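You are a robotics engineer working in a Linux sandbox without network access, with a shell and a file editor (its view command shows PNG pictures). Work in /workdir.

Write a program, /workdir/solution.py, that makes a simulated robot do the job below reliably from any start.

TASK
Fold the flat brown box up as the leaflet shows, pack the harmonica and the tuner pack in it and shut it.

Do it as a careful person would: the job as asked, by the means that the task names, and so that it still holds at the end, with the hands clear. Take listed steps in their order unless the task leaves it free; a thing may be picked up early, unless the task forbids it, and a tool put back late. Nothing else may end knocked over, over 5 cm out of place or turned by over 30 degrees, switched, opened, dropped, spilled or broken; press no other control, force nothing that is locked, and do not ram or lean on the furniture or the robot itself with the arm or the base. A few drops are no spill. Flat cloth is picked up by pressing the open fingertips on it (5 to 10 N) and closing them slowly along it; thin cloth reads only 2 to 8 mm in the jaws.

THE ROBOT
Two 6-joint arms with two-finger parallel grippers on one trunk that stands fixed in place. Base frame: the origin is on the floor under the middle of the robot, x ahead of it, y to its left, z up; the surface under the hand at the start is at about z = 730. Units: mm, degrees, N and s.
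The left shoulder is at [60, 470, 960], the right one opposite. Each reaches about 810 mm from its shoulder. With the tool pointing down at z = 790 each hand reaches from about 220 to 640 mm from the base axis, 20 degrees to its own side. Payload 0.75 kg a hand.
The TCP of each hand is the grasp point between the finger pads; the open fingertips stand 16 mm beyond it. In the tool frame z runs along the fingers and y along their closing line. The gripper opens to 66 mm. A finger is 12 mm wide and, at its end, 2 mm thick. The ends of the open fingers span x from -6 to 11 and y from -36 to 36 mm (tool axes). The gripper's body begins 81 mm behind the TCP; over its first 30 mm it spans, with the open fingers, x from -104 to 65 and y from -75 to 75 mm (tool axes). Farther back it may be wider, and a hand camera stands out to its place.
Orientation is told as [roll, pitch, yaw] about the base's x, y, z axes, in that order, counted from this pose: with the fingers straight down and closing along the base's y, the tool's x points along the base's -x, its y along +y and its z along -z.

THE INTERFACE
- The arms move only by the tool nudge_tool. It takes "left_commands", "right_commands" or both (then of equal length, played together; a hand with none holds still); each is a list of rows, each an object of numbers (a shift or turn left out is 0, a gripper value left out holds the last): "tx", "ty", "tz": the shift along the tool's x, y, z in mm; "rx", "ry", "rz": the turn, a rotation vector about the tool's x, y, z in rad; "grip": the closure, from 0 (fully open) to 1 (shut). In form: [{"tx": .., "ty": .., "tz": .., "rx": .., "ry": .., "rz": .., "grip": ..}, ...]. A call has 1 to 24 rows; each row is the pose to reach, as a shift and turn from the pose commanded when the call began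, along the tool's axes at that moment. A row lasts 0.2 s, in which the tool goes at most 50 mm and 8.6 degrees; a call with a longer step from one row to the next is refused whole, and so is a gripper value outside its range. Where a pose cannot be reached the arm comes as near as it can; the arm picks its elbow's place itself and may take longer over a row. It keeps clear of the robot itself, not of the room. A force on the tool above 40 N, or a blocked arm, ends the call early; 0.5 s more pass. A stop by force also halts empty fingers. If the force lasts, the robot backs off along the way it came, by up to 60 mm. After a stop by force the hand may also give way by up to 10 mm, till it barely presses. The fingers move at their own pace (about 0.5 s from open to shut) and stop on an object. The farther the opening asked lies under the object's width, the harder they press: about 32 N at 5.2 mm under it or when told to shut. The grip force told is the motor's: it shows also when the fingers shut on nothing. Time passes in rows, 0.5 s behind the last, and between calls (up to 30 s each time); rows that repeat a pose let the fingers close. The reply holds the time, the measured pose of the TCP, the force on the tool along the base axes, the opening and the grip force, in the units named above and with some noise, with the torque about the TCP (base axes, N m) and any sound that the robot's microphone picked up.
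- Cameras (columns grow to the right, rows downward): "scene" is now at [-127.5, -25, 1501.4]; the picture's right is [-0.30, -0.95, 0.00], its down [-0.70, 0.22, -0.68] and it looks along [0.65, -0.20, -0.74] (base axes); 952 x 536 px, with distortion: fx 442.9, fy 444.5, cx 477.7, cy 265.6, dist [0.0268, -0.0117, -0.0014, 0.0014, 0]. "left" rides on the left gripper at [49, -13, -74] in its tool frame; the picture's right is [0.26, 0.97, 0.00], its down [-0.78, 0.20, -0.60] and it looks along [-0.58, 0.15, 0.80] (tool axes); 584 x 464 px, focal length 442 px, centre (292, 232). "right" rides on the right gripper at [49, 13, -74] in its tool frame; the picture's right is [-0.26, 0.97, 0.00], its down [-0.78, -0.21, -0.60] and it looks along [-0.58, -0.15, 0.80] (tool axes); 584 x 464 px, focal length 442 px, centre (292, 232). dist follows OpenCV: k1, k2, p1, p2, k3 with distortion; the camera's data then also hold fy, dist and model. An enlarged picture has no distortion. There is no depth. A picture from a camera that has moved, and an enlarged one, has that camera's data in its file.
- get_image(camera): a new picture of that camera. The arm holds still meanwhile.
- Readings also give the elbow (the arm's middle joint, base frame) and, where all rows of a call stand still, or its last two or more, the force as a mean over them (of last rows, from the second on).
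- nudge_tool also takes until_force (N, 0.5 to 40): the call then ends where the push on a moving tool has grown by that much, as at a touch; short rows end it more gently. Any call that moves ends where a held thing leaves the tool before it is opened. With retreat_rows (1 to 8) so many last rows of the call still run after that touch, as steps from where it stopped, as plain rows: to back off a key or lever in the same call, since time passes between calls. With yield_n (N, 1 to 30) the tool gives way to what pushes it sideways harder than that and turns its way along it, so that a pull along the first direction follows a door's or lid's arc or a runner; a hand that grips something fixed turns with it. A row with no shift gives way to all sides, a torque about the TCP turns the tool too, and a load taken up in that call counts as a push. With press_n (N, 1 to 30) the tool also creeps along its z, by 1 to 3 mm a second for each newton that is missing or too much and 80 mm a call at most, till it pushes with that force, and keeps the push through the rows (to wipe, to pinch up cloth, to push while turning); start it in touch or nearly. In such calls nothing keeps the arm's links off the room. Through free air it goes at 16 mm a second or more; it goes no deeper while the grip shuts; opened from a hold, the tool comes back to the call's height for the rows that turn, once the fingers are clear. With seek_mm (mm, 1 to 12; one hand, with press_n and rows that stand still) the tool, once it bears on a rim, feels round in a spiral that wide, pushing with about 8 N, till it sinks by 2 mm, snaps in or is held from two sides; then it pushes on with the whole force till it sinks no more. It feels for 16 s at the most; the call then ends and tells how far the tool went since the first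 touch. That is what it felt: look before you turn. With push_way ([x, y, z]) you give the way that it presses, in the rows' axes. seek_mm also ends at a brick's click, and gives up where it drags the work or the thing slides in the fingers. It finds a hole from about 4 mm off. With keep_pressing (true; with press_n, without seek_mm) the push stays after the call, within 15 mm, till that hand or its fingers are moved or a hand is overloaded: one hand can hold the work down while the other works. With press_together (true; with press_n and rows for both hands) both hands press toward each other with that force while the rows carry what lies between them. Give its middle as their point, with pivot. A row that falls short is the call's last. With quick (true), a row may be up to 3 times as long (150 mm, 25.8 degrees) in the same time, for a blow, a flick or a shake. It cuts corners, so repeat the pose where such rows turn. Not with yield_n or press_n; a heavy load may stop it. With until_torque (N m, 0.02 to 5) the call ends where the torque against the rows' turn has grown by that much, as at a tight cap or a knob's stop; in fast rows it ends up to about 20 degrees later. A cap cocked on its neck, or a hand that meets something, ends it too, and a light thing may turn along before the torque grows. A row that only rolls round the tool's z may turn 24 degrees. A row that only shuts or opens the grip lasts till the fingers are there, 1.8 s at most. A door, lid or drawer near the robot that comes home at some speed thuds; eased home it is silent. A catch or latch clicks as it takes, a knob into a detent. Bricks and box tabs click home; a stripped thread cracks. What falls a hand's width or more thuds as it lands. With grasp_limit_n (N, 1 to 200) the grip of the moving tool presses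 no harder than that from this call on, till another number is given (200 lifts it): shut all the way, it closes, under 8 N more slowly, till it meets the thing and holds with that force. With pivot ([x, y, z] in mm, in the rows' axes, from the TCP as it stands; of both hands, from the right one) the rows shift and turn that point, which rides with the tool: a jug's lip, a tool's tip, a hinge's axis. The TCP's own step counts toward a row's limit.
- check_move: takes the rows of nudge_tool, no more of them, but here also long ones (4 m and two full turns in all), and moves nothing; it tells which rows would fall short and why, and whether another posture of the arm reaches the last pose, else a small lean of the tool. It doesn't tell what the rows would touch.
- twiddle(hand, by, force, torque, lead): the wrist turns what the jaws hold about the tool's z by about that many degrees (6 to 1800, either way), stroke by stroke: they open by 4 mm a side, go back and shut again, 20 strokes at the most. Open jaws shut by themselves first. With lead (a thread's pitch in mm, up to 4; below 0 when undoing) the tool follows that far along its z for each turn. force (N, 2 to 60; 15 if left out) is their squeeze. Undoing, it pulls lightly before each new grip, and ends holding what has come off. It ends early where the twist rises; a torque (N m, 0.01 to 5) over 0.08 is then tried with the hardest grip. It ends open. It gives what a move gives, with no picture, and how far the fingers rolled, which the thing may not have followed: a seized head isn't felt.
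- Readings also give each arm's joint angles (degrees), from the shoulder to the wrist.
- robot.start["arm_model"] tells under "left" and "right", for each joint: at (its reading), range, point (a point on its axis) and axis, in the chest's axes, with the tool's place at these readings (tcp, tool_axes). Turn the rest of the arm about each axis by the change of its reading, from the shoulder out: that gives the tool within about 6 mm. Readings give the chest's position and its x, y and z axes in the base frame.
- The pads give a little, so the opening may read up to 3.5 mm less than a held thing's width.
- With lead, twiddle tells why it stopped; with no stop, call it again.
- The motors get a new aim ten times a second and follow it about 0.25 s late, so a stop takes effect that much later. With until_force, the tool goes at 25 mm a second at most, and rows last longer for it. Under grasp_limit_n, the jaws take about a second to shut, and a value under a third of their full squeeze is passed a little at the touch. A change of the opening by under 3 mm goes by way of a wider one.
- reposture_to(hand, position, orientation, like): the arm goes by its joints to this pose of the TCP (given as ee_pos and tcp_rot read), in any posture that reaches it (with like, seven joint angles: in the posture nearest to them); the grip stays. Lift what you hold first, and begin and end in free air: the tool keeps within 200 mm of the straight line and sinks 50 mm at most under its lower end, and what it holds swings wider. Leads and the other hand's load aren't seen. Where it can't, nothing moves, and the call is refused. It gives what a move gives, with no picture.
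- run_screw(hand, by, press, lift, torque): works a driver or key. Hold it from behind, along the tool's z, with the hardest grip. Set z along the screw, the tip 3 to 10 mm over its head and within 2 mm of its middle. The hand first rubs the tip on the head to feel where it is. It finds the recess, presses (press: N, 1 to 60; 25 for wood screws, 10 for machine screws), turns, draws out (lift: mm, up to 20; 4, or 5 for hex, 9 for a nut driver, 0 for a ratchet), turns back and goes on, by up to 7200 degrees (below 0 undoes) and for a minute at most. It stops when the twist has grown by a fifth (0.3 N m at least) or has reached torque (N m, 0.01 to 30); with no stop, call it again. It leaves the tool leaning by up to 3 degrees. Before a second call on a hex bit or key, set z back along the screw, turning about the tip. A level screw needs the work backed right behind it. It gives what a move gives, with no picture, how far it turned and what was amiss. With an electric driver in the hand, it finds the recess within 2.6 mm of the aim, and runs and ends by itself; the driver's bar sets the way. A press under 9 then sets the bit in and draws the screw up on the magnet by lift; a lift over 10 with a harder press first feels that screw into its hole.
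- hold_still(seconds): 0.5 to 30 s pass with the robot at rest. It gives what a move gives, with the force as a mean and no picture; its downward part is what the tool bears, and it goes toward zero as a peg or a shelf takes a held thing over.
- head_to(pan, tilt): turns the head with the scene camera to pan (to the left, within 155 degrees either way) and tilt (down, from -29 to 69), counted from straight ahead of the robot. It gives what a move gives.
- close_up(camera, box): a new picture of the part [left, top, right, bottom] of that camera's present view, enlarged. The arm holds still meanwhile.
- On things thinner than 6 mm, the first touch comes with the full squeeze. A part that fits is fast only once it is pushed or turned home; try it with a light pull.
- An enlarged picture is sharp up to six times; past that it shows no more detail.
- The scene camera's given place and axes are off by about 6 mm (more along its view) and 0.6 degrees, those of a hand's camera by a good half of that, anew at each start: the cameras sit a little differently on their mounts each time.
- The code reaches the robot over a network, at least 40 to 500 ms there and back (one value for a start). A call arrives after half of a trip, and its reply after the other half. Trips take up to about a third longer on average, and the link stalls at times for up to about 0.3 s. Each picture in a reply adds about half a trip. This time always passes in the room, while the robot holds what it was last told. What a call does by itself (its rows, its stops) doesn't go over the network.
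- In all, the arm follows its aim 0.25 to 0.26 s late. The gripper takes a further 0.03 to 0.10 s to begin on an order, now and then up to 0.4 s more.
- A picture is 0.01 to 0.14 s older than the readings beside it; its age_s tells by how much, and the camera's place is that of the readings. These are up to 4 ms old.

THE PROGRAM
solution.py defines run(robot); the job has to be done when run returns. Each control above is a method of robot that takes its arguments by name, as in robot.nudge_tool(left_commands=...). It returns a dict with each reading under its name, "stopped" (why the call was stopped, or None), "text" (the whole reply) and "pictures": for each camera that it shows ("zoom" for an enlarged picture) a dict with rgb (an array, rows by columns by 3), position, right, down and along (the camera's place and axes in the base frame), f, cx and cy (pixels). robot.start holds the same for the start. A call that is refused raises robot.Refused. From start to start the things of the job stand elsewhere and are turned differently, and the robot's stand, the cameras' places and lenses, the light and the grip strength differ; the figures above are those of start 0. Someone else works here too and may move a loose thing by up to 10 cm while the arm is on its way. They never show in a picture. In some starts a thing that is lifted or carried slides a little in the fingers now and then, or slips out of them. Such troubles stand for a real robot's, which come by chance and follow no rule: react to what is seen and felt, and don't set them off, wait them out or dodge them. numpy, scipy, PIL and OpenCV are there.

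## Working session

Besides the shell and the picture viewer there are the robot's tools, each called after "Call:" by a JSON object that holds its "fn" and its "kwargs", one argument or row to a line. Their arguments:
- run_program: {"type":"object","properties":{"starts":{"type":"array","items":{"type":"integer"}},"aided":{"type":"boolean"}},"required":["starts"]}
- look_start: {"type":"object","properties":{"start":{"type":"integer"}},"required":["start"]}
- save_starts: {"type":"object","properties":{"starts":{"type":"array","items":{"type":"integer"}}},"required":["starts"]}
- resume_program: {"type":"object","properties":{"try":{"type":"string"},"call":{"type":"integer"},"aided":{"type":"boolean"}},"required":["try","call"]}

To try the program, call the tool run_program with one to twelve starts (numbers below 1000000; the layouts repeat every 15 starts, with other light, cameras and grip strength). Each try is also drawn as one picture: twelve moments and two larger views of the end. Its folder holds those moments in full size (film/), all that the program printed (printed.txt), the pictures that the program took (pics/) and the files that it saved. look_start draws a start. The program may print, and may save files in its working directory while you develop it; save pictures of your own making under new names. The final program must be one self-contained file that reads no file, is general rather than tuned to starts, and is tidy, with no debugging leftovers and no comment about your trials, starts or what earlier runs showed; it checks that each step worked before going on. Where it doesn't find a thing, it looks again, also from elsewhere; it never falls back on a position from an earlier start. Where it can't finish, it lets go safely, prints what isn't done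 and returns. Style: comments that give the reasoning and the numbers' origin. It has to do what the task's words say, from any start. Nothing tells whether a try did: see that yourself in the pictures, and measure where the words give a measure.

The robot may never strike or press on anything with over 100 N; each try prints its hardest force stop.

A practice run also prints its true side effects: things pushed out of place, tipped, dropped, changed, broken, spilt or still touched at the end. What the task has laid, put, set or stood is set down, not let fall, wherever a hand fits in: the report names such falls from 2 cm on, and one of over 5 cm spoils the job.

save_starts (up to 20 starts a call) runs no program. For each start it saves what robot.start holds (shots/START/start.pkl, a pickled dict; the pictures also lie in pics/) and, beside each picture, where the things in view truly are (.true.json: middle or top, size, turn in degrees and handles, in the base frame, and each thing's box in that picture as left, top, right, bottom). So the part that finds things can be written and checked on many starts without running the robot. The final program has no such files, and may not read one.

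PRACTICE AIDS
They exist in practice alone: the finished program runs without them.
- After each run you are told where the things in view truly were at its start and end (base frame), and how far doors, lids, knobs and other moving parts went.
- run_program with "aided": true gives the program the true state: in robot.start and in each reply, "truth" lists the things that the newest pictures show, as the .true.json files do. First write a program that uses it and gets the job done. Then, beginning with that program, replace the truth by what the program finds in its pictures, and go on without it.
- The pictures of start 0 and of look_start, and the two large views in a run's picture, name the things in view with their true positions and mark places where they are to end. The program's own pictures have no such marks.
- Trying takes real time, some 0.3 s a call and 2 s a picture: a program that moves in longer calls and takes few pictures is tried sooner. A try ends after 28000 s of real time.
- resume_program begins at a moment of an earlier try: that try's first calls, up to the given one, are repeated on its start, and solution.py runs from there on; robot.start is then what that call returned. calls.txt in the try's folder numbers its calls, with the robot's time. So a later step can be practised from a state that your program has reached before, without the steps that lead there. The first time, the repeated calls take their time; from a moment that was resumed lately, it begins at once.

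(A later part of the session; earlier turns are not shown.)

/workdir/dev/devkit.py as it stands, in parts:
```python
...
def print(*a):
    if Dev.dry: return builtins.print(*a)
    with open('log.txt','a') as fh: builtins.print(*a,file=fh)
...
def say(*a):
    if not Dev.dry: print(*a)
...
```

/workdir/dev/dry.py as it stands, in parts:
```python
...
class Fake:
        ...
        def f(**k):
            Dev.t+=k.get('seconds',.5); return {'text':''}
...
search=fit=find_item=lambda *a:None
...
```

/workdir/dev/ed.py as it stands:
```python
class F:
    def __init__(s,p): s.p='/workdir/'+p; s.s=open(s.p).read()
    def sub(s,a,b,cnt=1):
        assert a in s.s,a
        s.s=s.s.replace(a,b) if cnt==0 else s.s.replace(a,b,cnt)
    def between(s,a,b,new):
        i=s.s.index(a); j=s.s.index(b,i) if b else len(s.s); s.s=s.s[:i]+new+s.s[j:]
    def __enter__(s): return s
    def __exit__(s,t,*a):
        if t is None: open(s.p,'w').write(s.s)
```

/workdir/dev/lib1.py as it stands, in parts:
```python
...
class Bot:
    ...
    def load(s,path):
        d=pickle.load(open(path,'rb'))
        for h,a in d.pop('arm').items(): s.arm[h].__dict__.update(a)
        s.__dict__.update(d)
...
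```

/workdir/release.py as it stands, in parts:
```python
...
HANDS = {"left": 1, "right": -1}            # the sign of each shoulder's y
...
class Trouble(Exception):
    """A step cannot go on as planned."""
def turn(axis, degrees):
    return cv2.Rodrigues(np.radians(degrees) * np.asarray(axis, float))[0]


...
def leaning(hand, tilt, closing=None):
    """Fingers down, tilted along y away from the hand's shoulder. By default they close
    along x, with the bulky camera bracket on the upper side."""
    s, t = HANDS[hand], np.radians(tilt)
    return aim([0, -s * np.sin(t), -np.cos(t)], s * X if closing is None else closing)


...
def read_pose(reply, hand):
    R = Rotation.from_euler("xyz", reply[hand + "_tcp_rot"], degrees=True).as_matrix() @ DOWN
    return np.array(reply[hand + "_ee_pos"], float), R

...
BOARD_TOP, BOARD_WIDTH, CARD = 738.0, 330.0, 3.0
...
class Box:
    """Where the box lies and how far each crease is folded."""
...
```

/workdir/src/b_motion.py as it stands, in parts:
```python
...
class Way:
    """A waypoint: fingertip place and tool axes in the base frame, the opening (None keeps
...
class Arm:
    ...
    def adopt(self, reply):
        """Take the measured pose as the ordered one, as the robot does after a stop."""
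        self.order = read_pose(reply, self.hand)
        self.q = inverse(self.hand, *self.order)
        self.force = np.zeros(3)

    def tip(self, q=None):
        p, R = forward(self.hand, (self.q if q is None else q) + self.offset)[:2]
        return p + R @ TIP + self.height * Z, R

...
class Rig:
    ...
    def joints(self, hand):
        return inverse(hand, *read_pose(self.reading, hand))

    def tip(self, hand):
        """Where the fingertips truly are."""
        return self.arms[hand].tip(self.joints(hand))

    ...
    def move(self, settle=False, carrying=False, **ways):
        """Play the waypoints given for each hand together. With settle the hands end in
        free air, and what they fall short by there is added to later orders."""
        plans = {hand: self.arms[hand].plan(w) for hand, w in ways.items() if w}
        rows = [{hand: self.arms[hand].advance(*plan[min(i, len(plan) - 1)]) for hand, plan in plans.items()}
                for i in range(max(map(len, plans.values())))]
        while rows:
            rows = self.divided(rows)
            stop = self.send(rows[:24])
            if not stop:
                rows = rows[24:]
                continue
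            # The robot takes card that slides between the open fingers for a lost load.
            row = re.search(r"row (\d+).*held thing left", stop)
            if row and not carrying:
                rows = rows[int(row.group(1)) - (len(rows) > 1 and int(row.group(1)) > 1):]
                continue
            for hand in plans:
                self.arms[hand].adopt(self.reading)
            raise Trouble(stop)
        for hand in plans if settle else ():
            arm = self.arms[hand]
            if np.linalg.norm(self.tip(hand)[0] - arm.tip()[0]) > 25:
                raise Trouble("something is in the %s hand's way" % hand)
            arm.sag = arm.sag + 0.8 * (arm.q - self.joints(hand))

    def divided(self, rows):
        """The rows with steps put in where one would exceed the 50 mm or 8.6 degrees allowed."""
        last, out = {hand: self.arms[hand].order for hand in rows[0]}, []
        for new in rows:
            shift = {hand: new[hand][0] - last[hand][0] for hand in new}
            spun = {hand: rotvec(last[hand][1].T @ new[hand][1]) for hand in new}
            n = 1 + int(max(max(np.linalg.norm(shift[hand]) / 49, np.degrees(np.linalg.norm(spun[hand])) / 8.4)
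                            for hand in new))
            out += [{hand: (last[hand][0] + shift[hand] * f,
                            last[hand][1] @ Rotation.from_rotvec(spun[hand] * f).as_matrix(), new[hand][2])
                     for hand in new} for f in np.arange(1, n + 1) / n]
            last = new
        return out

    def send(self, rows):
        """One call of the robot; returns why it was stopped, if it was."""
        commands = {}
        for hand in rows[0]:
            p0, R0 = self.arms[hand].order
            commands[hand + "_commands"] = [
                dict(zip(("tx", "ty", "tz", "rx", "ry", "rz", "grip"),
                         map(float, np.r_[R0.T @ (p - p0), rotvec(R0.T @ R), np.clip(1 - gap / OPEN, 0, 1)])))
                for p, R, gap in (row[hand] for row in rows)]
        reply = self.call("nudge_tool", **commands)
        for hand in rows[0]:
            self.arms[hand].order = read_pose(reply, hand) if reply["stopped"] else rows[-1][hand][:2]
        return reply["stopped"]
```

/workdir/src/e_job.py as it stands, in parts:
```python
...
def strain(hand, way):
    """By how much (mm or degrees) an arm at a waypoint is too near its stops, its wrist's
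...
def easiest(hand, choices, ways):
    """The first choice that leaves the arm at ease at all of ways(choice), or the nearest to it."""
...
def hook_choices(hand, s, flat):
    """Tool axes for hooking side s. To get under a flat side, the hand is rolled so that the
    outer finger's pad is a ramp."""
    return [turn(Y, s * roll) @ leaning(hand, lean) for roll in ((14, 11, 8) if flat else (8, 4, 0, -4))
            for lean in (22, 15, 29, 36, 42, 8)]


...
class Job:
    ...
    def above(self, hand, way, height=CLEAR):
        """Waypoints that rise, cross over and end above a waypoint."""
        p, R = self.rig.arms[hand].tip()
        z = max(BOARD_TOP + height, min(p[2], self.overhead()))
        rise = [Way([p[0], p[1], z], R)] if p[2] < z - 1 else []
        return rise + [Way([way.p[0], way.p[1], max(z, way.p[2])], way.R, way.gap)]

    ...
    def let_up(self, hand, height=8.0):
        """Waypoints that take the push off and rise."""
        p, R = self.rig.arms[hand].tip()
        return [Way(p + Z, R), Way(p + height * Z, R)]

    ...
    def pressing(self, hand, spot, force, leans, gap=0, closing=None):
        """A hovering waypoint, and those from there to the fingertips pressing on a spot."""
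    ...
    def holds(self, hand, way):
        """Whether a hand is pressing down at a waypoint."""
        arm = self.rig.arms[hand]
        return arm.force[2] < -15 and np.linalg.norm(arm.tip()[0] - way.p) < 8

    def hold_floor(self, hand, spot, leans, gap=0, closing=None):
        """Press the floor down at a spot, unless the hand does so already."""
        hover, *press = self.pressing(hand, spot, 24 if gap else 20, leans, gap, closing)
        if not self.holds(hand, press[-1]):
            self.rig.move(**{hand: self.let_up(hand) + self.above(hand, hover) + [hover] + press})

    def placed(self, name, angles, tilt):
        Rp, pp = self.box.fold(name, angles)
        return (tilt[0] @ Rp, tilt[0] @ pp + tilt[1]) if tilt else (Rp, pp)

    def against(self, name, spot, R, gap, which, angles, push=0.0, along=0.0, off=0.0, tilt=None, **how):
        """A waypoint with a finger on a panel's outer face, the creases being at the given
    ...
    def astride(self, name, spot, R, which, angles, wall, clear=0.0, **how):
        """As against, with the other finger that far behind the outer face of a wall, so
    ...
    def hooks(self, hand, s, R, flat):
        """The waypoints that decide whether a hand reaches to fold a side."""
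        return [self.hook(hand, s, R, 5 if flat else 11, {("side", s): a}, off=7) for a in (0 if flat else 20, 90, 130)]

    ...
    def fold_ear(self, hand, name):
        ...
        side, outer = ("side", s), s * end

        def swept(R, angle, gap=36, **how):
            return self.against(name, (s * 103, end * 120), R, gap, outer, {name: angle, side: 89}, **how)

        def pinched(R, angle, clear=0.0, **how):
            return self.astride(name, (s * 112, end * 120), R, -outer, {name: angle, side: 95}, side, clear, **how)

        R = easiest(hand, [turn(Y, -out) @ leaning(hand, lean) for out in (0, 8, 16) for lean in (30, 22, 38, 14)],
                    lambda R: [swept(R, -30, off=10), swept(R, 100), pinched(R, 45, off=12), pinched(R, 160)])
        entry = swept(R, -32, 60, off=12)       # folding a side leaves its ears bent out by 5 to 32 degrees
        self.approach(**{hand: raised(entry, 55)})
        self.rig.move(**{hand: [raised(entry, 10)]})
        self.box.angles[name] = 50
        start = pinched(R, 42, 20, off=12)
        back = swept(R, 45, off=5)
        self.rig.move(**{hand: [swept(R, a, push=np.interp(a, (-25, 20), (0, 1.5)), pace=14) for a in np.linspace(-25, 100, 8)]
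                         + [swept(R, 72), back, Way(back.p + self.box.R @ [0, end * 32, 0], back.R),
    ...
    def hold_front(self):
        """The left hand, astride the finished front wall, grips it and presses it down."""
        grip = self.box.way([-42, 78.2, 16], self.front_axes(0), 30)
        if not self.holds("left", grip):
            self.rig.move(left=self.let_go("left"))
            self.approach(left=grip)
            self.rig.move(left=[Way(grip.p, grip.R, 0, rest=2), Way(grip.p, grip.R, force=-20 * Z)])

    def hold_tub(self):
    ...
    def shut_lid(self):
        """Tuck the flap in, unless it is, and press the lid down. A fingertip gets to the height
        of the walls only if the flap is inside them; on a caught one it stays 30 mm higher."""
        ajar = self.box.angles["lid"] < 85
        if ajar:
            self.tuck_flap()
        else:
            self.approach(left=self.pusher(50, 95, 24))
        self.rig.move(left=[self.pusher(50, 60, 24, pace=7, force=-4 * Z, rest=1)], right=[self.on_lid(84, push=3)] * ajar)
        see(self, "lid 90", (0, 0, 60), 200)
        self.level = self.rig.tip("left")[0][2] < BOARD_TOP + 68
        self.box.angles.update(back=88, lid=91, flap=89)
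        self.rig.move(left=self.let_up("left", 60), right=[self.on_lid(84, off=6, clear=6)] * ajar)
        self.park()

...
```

```bash
cd /workdir; cat > /tmp/p.py <<'EOF'
exec(open('/workdir/dev/ed.py').read())
with F('src/b_motion.py') as f:
    f.between("        while rows:\n            rows = self.divided(rows)", "    def divided", '''        stops = 0
        while rows:
            rows = self.divided(rows)
            still = {hand: (*arm.order, arm.gap) for hand, arm in self.arms.items()}
            stop = self.send(rows[:24])
            if not stop:
                rows = rows[24:]
                continue
            # The robot takes card that slides between the open fingers for a lost load. As a stop
            # also takes the push off a hand that stands still, that hand gets its order again.
            row, stops = re.search(r"row (\\d+).*held thing left", stop), stops + 1
            if row and not carrying and stops < 8:
                rows = [{**still, **later} for later in rows[int(row.group(1)) - 1:]]
                continue
            for arm in self.arms.values():
                arm.adopt(self.reading)
            raise Trouble(stop)
        for hand in plans if settle else ():
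            arm = self.arms[hand]
            if np.linalg.norm(self.tip(hand)[0] - arm.tip()[0]) > 25:
                self.start_afresh(hand)
                raise Trouble("something is in the %s hand's way" % hand)
            arm.sag = arm.sag + 0.8 * (arm.q - self.joints(hand))

    def start_afresh(self, hand):
        """Plan on from where an arm is, with the order that it has."""
        arm = self.arms[hand]
        order = arm.order
        arm.adopt(self.reading)
        arm.order = order

''')
    f.sub('''        for hand in rows[0]:
            self.arms[hand].order = read_pose(reply, hand) if reply["stopped"] else rows[-1][hand][:2]
''','''        for hand, arm in self.arms.items():
            arm.order = read_pose(reply, hand) if reply["stopped"] else rows[-1].get(hand, arm.order)[:2]
''')
    f.sub('''                self.start_afresh(hand)
''','')
    f.between("    def start_afresh","    def divided","")
with F('src/e_job.py') as f:
    f.sub('ajar = self.box.angles["lid"] < 85','ajar = bool(self.box.angles["lid"] < 85)')
    f.sub('arm.force[2] < -15 and','arm.force[2] < -10 and')
    f.between('    def hold_floor(','    def placed(','''    def bear_down(self, hand, more):
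        """Press harder by up to so much. The joints' friction shows in the force that is read,
        and at 40 N the robot stops, so these last newtons go by the reading."""
        arm, spare = self.rig.arms[hand], 32 - np.linalg.norm(self.rig.reading[hand + "_ft_force"])
        self.rig.move(**{hand: [Way(*arm.tip(), force=arm.force - np.clip(spare, 0, more) * Z)]})
        say("   bear", hand, round(32 - spare), np.round(self.rig.reading[hand + "_ft_force"]))

    def hold_floor(self, hand, spot, leans, gap=0, closing=None):
        """Press the floor down at a spot, unless the hand does so already."""
        hover, *press = self.pressing(hand, spot, 14, leans, gap, closing)
        if not self.holds(hand, press[-1]):
            self.rig.move(**{hand: self.let_up(hand) + self.above(hand, hover) + [hover] + press})
            self.bear_down(hand, 10 if gap else 6)

''')
    f.sub('''Way(grip.p, grip.R, force=-20 * Z)])
''','''Way(grip.p, grip.R, force=-14 * Z)])
            self.bear_down("left", 6)
''')
EOF
python3 /tmp/p.py; cat dev/dry.py; cat dev/build.sh; cat dev/env.py | head -30
```

```text
"""offline dry run: reach and collisions.  usage: dry.py layouts [verbose]"""
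import sys,pickle,glob,json,os
from scipy.spatial import cKDTree
src=''.join(open(f).read() for f in sorted(glob.glob('/workdir/src/[a-y]_*.py')))+open('/workdir/dev/devkit.py').read()
exec(src)
Dev.dry=True
def cuboid(x,y,z,st=5):
    g=np.meshgrid(*[np.linspace(a,b,int(abs(b-a)/st)+2) for a,b in(x,y,z)],indexing='ij')
    m=np.zeros(g[0].shape,bool); m[[0,-1]]=m[:,[0,-1]]=m[:,:,[0,-1]]=True
    return np.stack([a[m] for a in g],1)
def parts(h,gap):
    s=HANDS[h]; f=np.concatenate([finger(w,gap).reshape(2,5,-1,3)[:,:,::3].reshape(-1,3) for w in(1,-1)])
    root=np.concatenate([cuboid((-24,26),(w*(gap/2+6),w*(gap/2+27)),(-72,-33)) for w in(1,-1)])-TIP
    return dict(finger=f,root=root,rail=cuboid((-20,20),(-76,76),(-100,-72))-TIP,cam=cuboid((40,65),(-s*26,0),(-94,-71))-TIP,
                d405=np.concatenate([cuboid((-110,-62),(-22,22),(-137,-93)),cuboid((-62,-20),(-15,15),(-130,-105))])-TIP,body=cuboid((-30,30),(-35,35),(-215,-100),8)-TIP)
def seg(P,a,b):
    t=np.clip((P-a)@(b-a)/((b-a)@(b-a)+1e-9),0,1); return np.linalg.norm(P-a-t[:,None]*(b-a),axis=1)
def prism(P,poly,z0=0,z1=3):
    a=np.array(poly,float); lo,hi=a.min(0)-25,a.max(0)+25
    P=P[(P[:,0]>lo[0])&(P[:,0]<hi[0])&(P[:,1]>lo[1])&(P[:,1]<hi[1])&(P[:,2]>z0-25)&(P[:,2]<z1+25)]
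    if not len(P): return 25
    d=np.min([seg(P[:,:2],u,v) for u,v in zip(a,np.roll(a,-1,0))],0); ins=inside(poly,P); dz=np.maximum(z0-P[:,2],P[:,2]-z1)
    out=np.where(ins,dz,np.hypot(d,np.maximum(dz,0))).min()
    deep=ins&(dz<0.5)
    if deep.any() and z1-z0<4:
        near=ins&(np.abs(P[:,2]-1.5)<12)
        return min(out,-min(d[deep].max(),max(P[near,2].max()-z0,0),max(z1-P[near,2].min(),0)))
    return out
class Fake:
    def __init__(s,k): s.start=pickle.load(open('/workdir/shots/%d/start.pkl'%k,'rb'))
    def __getattr__(s,n):
        def f(**k):
            Dev.t+=k.get('seconds',.5); return {'text':''}
        return f
REP={}; pinch={'left':1,'right':1}
def warn(k,v,lim):
    if v<lim: k=(Dev.tag,)+k+((Dev.where,) if os.environ.get('V') else ()); REP[k]=min(REP.get(k,1e9),v)
def check(job,poses,ang,G,moving):
    box=job.box; clouds={}
    for h,(p,R,gap) in poses.items():
        q=inverse(h,p-R@TIP,R)
        if q is None: warn((h,'UNREACHABLE'),-1,0); continue
        warn((h,'reach'),605.9-np.linalg.norm(p-R@TIP-HAND*R[:,2]-shoulder(h)),12)
        warn((h,'q1'),70-q[1],3); warn((h,'q3'),175-abs(q[3]),8); warn((h,'q4hi'),126-q[4],5); warn((h,'q4lo'),q[4],15); warn((h,'q5'),175-abs(q[5]),8); warn((h,'q2'),178-q[2],8)
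        if h in Dev.q: warn((h,'jump'),-np.abs(q-Dev.q[h]).max(),-25)
        Dev.q[h]=q
        c={n:p+P@R.T for n,P in parts(h,gap).items()}
        pts=forward(h,q)[2]; t=np.linspace(0,1,25)[:,None]
        c['arm']=np.concatenate([pts[2]+(pts[4]-pts[2])*t+d*26 for d in(X,-X,Y,-Y,Z,-Z)]); clouds[h]=c
        Dev.log.append((Dev.tag,h,q))
        if h not in moving and not ang: continue
        for n,P in c.items():
            warn((h,n,'plate'),np.hypot(np.maximum(P[:,0]-180,0),np.maximum(P[:,2]-833,0)).min(),8)
            B=(P-Dev.board[0])@Dev.board[1]
            warn((h,n,'board'),prism(B,mirrored([(165,-430),(165,430)]),-8,0),-1.5 if n=='finger' else 4)
            warn((h,n,'table'),P[:,2].min()-730,0 if n=='finger' else 4)
            for nm,(pp,RR,sz) in Dev.items.items():
                warn((h,n,nm),prism((P-pp)@RR,mirrored([(sz[0]/2,-sz[1]/2),(sz[0]/2,sz[1]/2)]),-sz[2]/2,sz[2]/2),4)
            m=(B[:,1]<225)&(P[:,2]<985); warn((h,n,'leaflet'),(205+(P[m,2]-730)*.68-B[m,0]).min(initial=99)*.82,6)
            L=((P-box.p)@box.R-G[1])@G[0]
            for k in PANELS:
                Rp,pp=box.fold(k,ang)
                if n=='finger' and gap<1 and (k in('front','inner','top','flap') or k[0] in('side','front ear','wing')) and pinch.get(h): continue
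                warn((h,n,short(k)),prism((L-pp)@Rp,PANELS[k][3]),-2 if n=='finger' else 3)
    C=job.box.p+(np.concatenate([np.c_[P,np.zeros(len(P))]@box.fold(k,ang)[0].T+box.fold(k,ang)[1] for k in('flap','inner',('wing',1),('wing',-1)) for o in [np.array(PANELS[k][3],float)] for P in [np.concatenate([np.linspace(a,b,12) for a,b in zip(o,np.roll(o,-1,0))])]])@G[0].T+G[1])@box.R.T
    for nm,(pp,RR,sz) in Dev.items.items(): warn(('card',nm),prism((C-pp)@RR,mirrored([(sz[0]/2,-sz[1]/2),(sz[0]/2,sz[1]/2)]),-sz[2]/2,sz[2]/2),8)
    if len(clouds)==2:
        for n,P in clouds['left'].items():
            T=cKDTree(P)
            for m,Q in clouds['right'].items():
                warn(('hands',n,m),T.query(Q,distance_upper_bound=30)[0].min(),15)
I=(np.eye(3),np.zeros(3))
def move(self,settle=False,carrying=False,**ways):
    job=Dev.job; seqs={}; fr=sys._getframe(1); Dev.where='%s:%d<%d'%(fr.f_code.co_name,fr.f_lineno,fr.f_back.f_lineno)
    for h,ws in ways.items():
        a=self.arms[h]; rows=[]; prev=Dev.prev.get(h)
        for w in ws:
            try: r=a.plan([w])
            except Trouble: warn((h,'UNREACHABLE'),-1,0); continue
            A=getattr(w,'angles',None); G=getattr(w,'tilt',None) or I
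            for i,(q,g,F) in enumerate(r):
                f=(i+1)/len(r); ang={}
                if A is not None:
                    P=prev if prev is not None else {}
                    ang={k:P.get(k,job.box.angles[k])*(1-f)+v*f for k,v in A.items()}
                rows.append((a.tip(q)+(g,),ang,G,i==len(r)-1 or G is I))
            a.q,a.gap,a.force=r[-1]; prev=A
        Dev.prev[h]=prev; seqs[h]=rows
    seqs={h:r for h,r in seqs.items() if r}
    if not seqs: return
    n=max(map(len,seqs.values())); Dev.t+=n*.2+.7*(1+n//24)
    for i in range(n):
        poses={h:a.tip()+(a.gap,) for h,a in self.arms.items()}; ang={}; G=I; ok=True
        for h,r in seqs.items():
            poses[h],a,g,o=r[min(i,len(r)-1)]; ang.update(a); ok&=o
            if g is not I: G=g
        if not Dev.on: Dev.q={}
        if ok and Dev.on: check(job,poses,ang,G,seqs)
Rig.move=move
def init(s,rig): s.rig=rig
Eyes.__init__=init; Eyes.scene=Eyes.hand=lambda *a:None
search=fit=find_item=lambda *a:None
_init=Job.__init__
def jinit(s,robot):
    _init(s,robot); Dev.job=s; t=Dev.T['flat brown box']; s.box=Box(t['centre'][0],t['centre'][1],t['yaw']%360-180); s.board=Box(*s.box.p[:2],s.box.yaw)
Job.__init__=jinit
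def achieve(s,action,check):
    action(); return True
Job.achieve=achieve
Rig.sounds=property(lambda s:'click click',lambda s,v:None)

Rig.joints=lambda s,h:s.arms[h].q
Rig.gap=lambda s,h:s.arms[h].gap or ({'17':27,'18':48}.get(Dev.tag,0))
if __name__=='__main__':
  only=sys.argv[2].split(',') if len(sys.argv)>2 else None
  def stg(t): Dev.tag=t; Dev.on=only is None or t in only
  Dev.stage=staticmethod(stg)
  for k in eval('[%s]'%sys.argv[1]):
    T={}
    for f in glob.glob(f'/workdir/shots/{k}/pics/*.true.json'):
        d=json.load(open(f)); d=d if isinstance(d,list) else d.get('things',d)
        for t in d: T[t['name']]=t
    Dev.T=T; rb=Fake(k); rb.start['truth']=list(T.values())
    b=T['black work board']; Dev.board=(np.r_[b['centre'][:2],738.],turn(Z,b['yaw']+90)); Dev.leaf=b['centre'][0]+235
    Dev.items={n[:5]:(np.array(T[n]['centre']),turn(Z,T[n]['yaw']),T[n]['size']) for n in('harmonica','tuner pack')}
    Dev.t=0; Dev.log=[]; Dev.prev={}; Dev.q={}; stg("start"); REP.clear()
    try: run(rb)
    except Trouble as e: print('TROUBLE',Dev.tag,e)
    print('layout',k,'time %.0f'%Dev.t)
    tags={}
    for kk,v in REP.items(): tags.setdefault(kk[0],[]).append('%s %.0f'%('/'.join(x[0].upper() if x in HANDS else x for x in kk[1:]),v))
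    for t,v in tags.items(): print('  ',t+':',', '.join(v))
    if os.environ.get('Q'):
        for t in dict.fromkeys(l[0] for l in Dev.log):
            for h in HANDS:
                q=np.array([l[2] for l in Dev.log if l[0]==t and l[1]==h])
                if len(q) and np.ptp(q,axis=0).max()>1: print('     ',t,h,q.min(0).round(),q.max(0).round())
cd /workdir; cat src/[a-y]_*.py dev/devkit.py dev/fine.py dev/main.py > solution.py
import sys,glob,json,pickle,time,os
exec(''.join(open(f).read() for f in sorted(glob.glob('/workdir/src/[a-y]_*.py'))))
np.set_printoptions(precision=2,suppress=True,linewidth=170)
from PIL import Image
def pic(path):
    d=json.load(open(path[:-3]+'json')); d['rgb']=np.array(Image.open(path).convert('RGB')); return d
def draw(view,uv,found=None,ok=None,fl=None,im=None,s=1):
    im=view.rgb.astype(np.uint8).copy() if im is None else im
    if s!=1 and im.shape[0]==view.rgb.shape[0]: im=cv2.resize(im,None,fx=s,fy=s,interpolation=cv2.INTER_CUBIC)
    for i,q in enumerate(uv):
        c=(255,0,0) if ok is not None and not ok[i] else (0,255,255) if fl is not None and fl[i] else (0,255,0)
        if np.abs(q).max()<5000: cv2.circle(im,tuple(int(v) for v in (q+.5)*s),2,c,-1)
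    return im
def note(*a): pass
def pics_of(run):
    run='/workdir/runs/'+run
    calls=[int(l.split()[0]) for l in open(run+'/calls.txt') if l.split() and l.split()[-1] in('close_up','get_image')]
    fs=sorted((f for f in glob.glob(run+'/pics/*.png') if not os.path.basename(f).startswith('000_')),key=lambda f:int(os.path.basename(f).split('_')[0]))
    return dict(zip(calls[-len(fs):],fs))
def logs(run):
    P=pics_of(run); B=Box(0,0,0); B.__dict__.update(pickle.load(open(sorted(glob.glob('/workdir/runs/'+run+'/state_*'))[-1],'rb'))['job']['board'])
    for l in pickle.load(open('/workdir/runs/'+run+'/log.pkl','rb')):
        if l['n'] not in P: continue
        v=View(l['camera'],dict(l['raw'],rgb=np.array(Image.open(P[l['n']]).convert('RGB'))),l['arms'],B); v.pose=l['pose']; l['view']=v; l['run']=run
        yield l
def mont(ims,cols,w,names=None,ar=.565):
    out=[]
    for i,im in enumerate(ims):
        h=int(w*ar); s=min(w/im.shape[1],h/im.shape[0]); im=cv2.resize(im,None,fx=s,fy=s,interpolation=cv2.INTER_AREA if s<1 else cv2.INTER_CUBIC)
        c=np.zeros((h,w,3),np.uint8); c[:min(h,im.shape[0]),:min(w,im.shape[1])]=im[:h,:w]
```

```bash
cd /workdir; cat > /tmp/p.py <<'EOF'
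exec(open('/workdir/dev/ed.py').read())
with F('src/b_motion.py') as f:
    f.sub('''            if np.linalg.norm(self.tip(hand)[0] - arm.tip()[0]) > 25:
''','''            if np.linalg.norm(self.tip(hand)[0] - arm.tip()[0]) > 25 and arm.tip()[0][2] < BOARD_TOP + 180:
''')
EOF
python3 /tmp/p.py
cat > /tmp/e.py <<'EOF'
exec(open('/workdir/dev/env.py').read())
class J(Job):
    def __init__(s,x,y,yaw): s.box=Box(x,y,yaw)
def ear(x,y,yaw,hand,name,outs,leans):
    self=J(x,y,yaw); s,end=name[1],HANDS[hand]; side,outer=("side",s),s*end
    self.box.angles.update({('side',1):88,('side',-1):88})
    swept=lambda R,angle,gap=36,**how:self.against(name,(s*103,end*120),R,gap,outer,{name:angle,side:89},**how)
    pinched=lambda R,angle,clear=0.,**how:self.astride(name,(s*112,end*120),R,-outer,{name:angle,side:95},side,clear,**how)
    return np.array([[max(strain(hand,w) for R in [turn(Y,-o)@leaning(hand,l)] for w in [swept(R,-30,off=10),swept(R,100),pinched(R,45,off=12),pinched(R,160)]) for l in leans] for o in outs])
np.set_printoptions(precision=0)
for x,y,yaw in((457,95,2),(460,91,0),(410,66,0),(407,104,0),(404,115,0),(432,19,0),(440,100,0)):
    print(x,y,yaw); print(ear(x,y,yaw,'right',('back ear',1),(0,8,16,20,24),(22,30,38,44,50)))
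EOF
python3 /tmp/e.py; grep -h -E "^goal|== 9 " -A0 runs/06[57]*/log.txt | grep goal | tr '\n' ' '
```

```text
457 95 2
[[81. 63. 48. 39. 31.]
 [60. 43. 29. 21. 15.]
 [41. 25. 13.  5.  1.]
 [32. 17.  5. -2. -6.]
 [24.  8.  3. -1. -7.]]
460 91 0
[[76. 57. 42. 32. 23.]
 [55. 38. 23. 15.  8.]
 [37. 20.  7. -1. -6.]
 [28. 12. -0. -2. -7.]
 [20.  4.  5.  1. -5.]]
410 66 0
[[ 22.   4. -13. -17. -19.]
 [  3. -11.  -8.  -9. -13.]
 [ -8.   0.   1.  -3.  -9.]
 [ -3.   5.   5.  -1.  -7.]
 [  1.  11.   8.   1.   3.]]
407 104 0
[[ 47.  28.  11.  -0.  -9.]
 [ 29.  10.  -6.  -8. -11.]
 [ 12.  -3.   1.  -1.  -6.]
 [  4.   2.   6.   2.  -4.]
 [ -4.   7.  10.   4.  -2.]]
404 115 0
[[ 54.  34.  16.   5.  -4.]
 [ 35.  16.  -1.  -8. -10.]
 [ 19.  -0.   1.  -0.  -5.]
 [ 11.   1.   6.   3.  -3.]
 [  3.   6.  11.   5.  -1.]]
432 19 0
[[  7. -10. -20. -20. -23.]
 [-14. -11. -10. -13. -17.]
 [ -5.  -0.  -2.  -7. -13.]
 [  0.   5.   1.  -5.  -7.]
 [  5.  10.   4.  -2.   3.]]
440 100 0
[[68. 49. 32. 22. 13.]
 [48. 30. 14.  5. -2.]
 [30. 13. -2. -4. -8.]
 [22.  5.  2. -0. -6.]
 [14.  3.  7.  3. -4.]]
goal -41 goal -41 goal -41 goal -41 goal -48 goal -48 goal 38 goal 38 goal -41 goal -41 goal -41 goal -41 goal -41 goal -41 goal 38 goal 38 goal -48 goal -41 goal 38 goal 38 goal -41 goal -41 goal 38 goal 38 goal 38 goal 38 goal 38 goal 38 goal -65 goal -65 goal -41 goal -41 goal 38 goal 38 
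```

```bash
cd /workdir; cat >> /tmp/e.py <<'EOF'
print()
L="451,-34;475,-1;373,66;456,15;430,57;336,-36;475,-57;365,115;339,-3;445,104;421,91;357,-40;395,1;499,19;445,100"
for k,c in enumerate(L.split(';')):
    x,y=map(int,c.split(',')); o=[]
    for goal in (38,-41,-48,-56,-65):
        if x+goal>475 or x+goal<330: continue
        j=J(x+goal,y,0); s=np.sign(goal)
        e=[min(max(strain("left",w) for w in j.hooks("left",side,R,side==s)) for R in hook_choices("left",side,side==s)) for side in (1,-1)]
        b=ear(x+goal,y,0,'right',('back ear',1),(0,8,16),(22,30,38)).min(); f=ear(x+goal,y,0,'left',('front ear',1),(0,8,16),(22,30,38)).min()
        b2=ear(x+goal,y,0,'right',('back ear',1),(0,8,16,20),(38,45)).min(); f2=ear(x+goal,y,0,'left',('front ear',1),(0,8,16,20),(38,45)).min()
        o.append('%d: h%d,%d b%d/%d f%d/%d'%(goal,*e,b,b2,f,f2))
    print(k,c,' | '.join(o))
EOF
sed -i 's/^for x,y,yaw in((457.*/for x,y,yaw in ():/' /tmp/e.py; python3 /tmp/e.py
```

```text
0 451,-34 -41: h-19,-15 b-20/-20 f-17/-18 | -48: h-19,-8 b-20/-20 f-18/-17 | -56: h-21,-1 b-18/-19 f-17/-16 | -65: h-24,4 b-17/-19 f-17/-16
1 475,-1 -41: h-19,-16 b-20/-21 f-20/-21 | -48: h-21,-15 b-20/-20 f-20/-20 | -56: h-22,-15 b-19/-20 f-19/-20 | -65: h-23,-14 b-22/-19 f-21/-19
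2 373,66 38: h-33,-19 b-11/-17 f-19/-22 | -41: h-35,27 b-17/-10 f-12/-18
3 456,15 -41: h-25,-12 b-19/-19 f-22/-20 | -48: h-28,-12 b-18/-18 f-21/-19 | -56: h-28,-5 b-19/-17 f-20/-19 | -65: h-27,0 b-21/-17 f-19/-18
4 430,57 38: h11,-25 b-5/-8 f-25/-27 | -41: h-32,1 b-17/-15 f-17/-20 | -48: h-31,7 b-16/-14 f-16/-20 | -56: h-32,15 b-15/-14 f-15/-19 | -65: h-34,23 b-15/-13 f-14/-19
5 336,-36 38: h-23,-3 b-16/-18 f-20/-14
6 475,-57 -41: h1,-24 b-23/-23 f-10/-12 | -48: h-4,-23 b-22/-23 f-9/-16 | -56: h-10,-23 b-21/-22 f-11/-18 | -65: h-14,-15 b-20/-22 f-17/-17
7 365,115 38: h-37,-17 b-1/-7 f-20/-25
8 339,-3 38: h-29,-6 b-18/-17 f-18/-16
9 445,104 -41: h-32,-2 b-8/-8 f-20/-24 | -48: h-35,-1 b-7/-9 f-19/-23 | -56: h-34,1 b-6/-14 f-18/-23 | -65: h-38,10 b-8/-13 f-18/-23
10 421,91 38: h-8,-22 b6/-2 f-25/-27 | -41: h-34,10 b-14/-14 f-17/-22 | -48: h-37,16 b-13/-13 f-16/-21 | -56: h-37,23 b-12/-12 f-16/-21 | -65: h-36,27 b-15/-11 f-15/-21
11 357,-40 38: h-9,-24 b-18/-20 f-17/-16
12 395,1 38: h2,-27 b-19/-21 f-21/-21 | -41: h-30,27 b-15/-15 f-15/-15 | -48: h-30,27 b-14/-14 f-14/-15 | -56: h-29,27 b-13/-14 f-13/-14 | -65: h-33,27 b-12/-14 f-12/-14
13 499,19 -41: h-16,-15 b-13/-15 f-23/-24 | -48: h-20,-14 b-13/-18 f-22/-23 | -56: h-20,-14 b-15/-21 f-22/-23 | -65: h-22,-13 b-19/-20 f-21/-22
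14 445,100 -41: h-33,-2 b-7/-8 f-19/-24 | -48: h-34,-2 b-6/-12 f-19/-23 | -56: h-34,1 b-5/-14 f-18/-23 | -65: h-36,10 b-11/-13 f-17/-22
```

```bash
cd /workdir; cat > /tmp/p.py <<'EOF'
exec(open('/workdir/dev/ed.py').read())
with F('src/e_job.py') as f:
    f.sub('''        R = easiest(hand, [turn(Y, -out) @ leaning(hand, lean) for out in (0, 8, 16) for lean in (30, 22, 38, 14)],
''','''        slants = [(out, lean) for out in (0, 8, 16) for lean in (30, 22, 38, 14)] + [(16, 45), (20, 45), (20, 50)]
        R = easiest(hand, [turn(Y, -out) @ leaning(hand, lean) for out, lean in slants],
''')
EOF
python3 /tmp/p.py; time python3 dev/dry.py 10 9,10,11; sh dev/build.sh
```

```text
The box is folded, packed and shut.
layout 10 time 421
   9: hands/rail/d405 7, R/finger/bear+ -13
   10: R/finger/bear- -13
real	0m8.044s
user	0m7.696s
sys	0m0.524s
```

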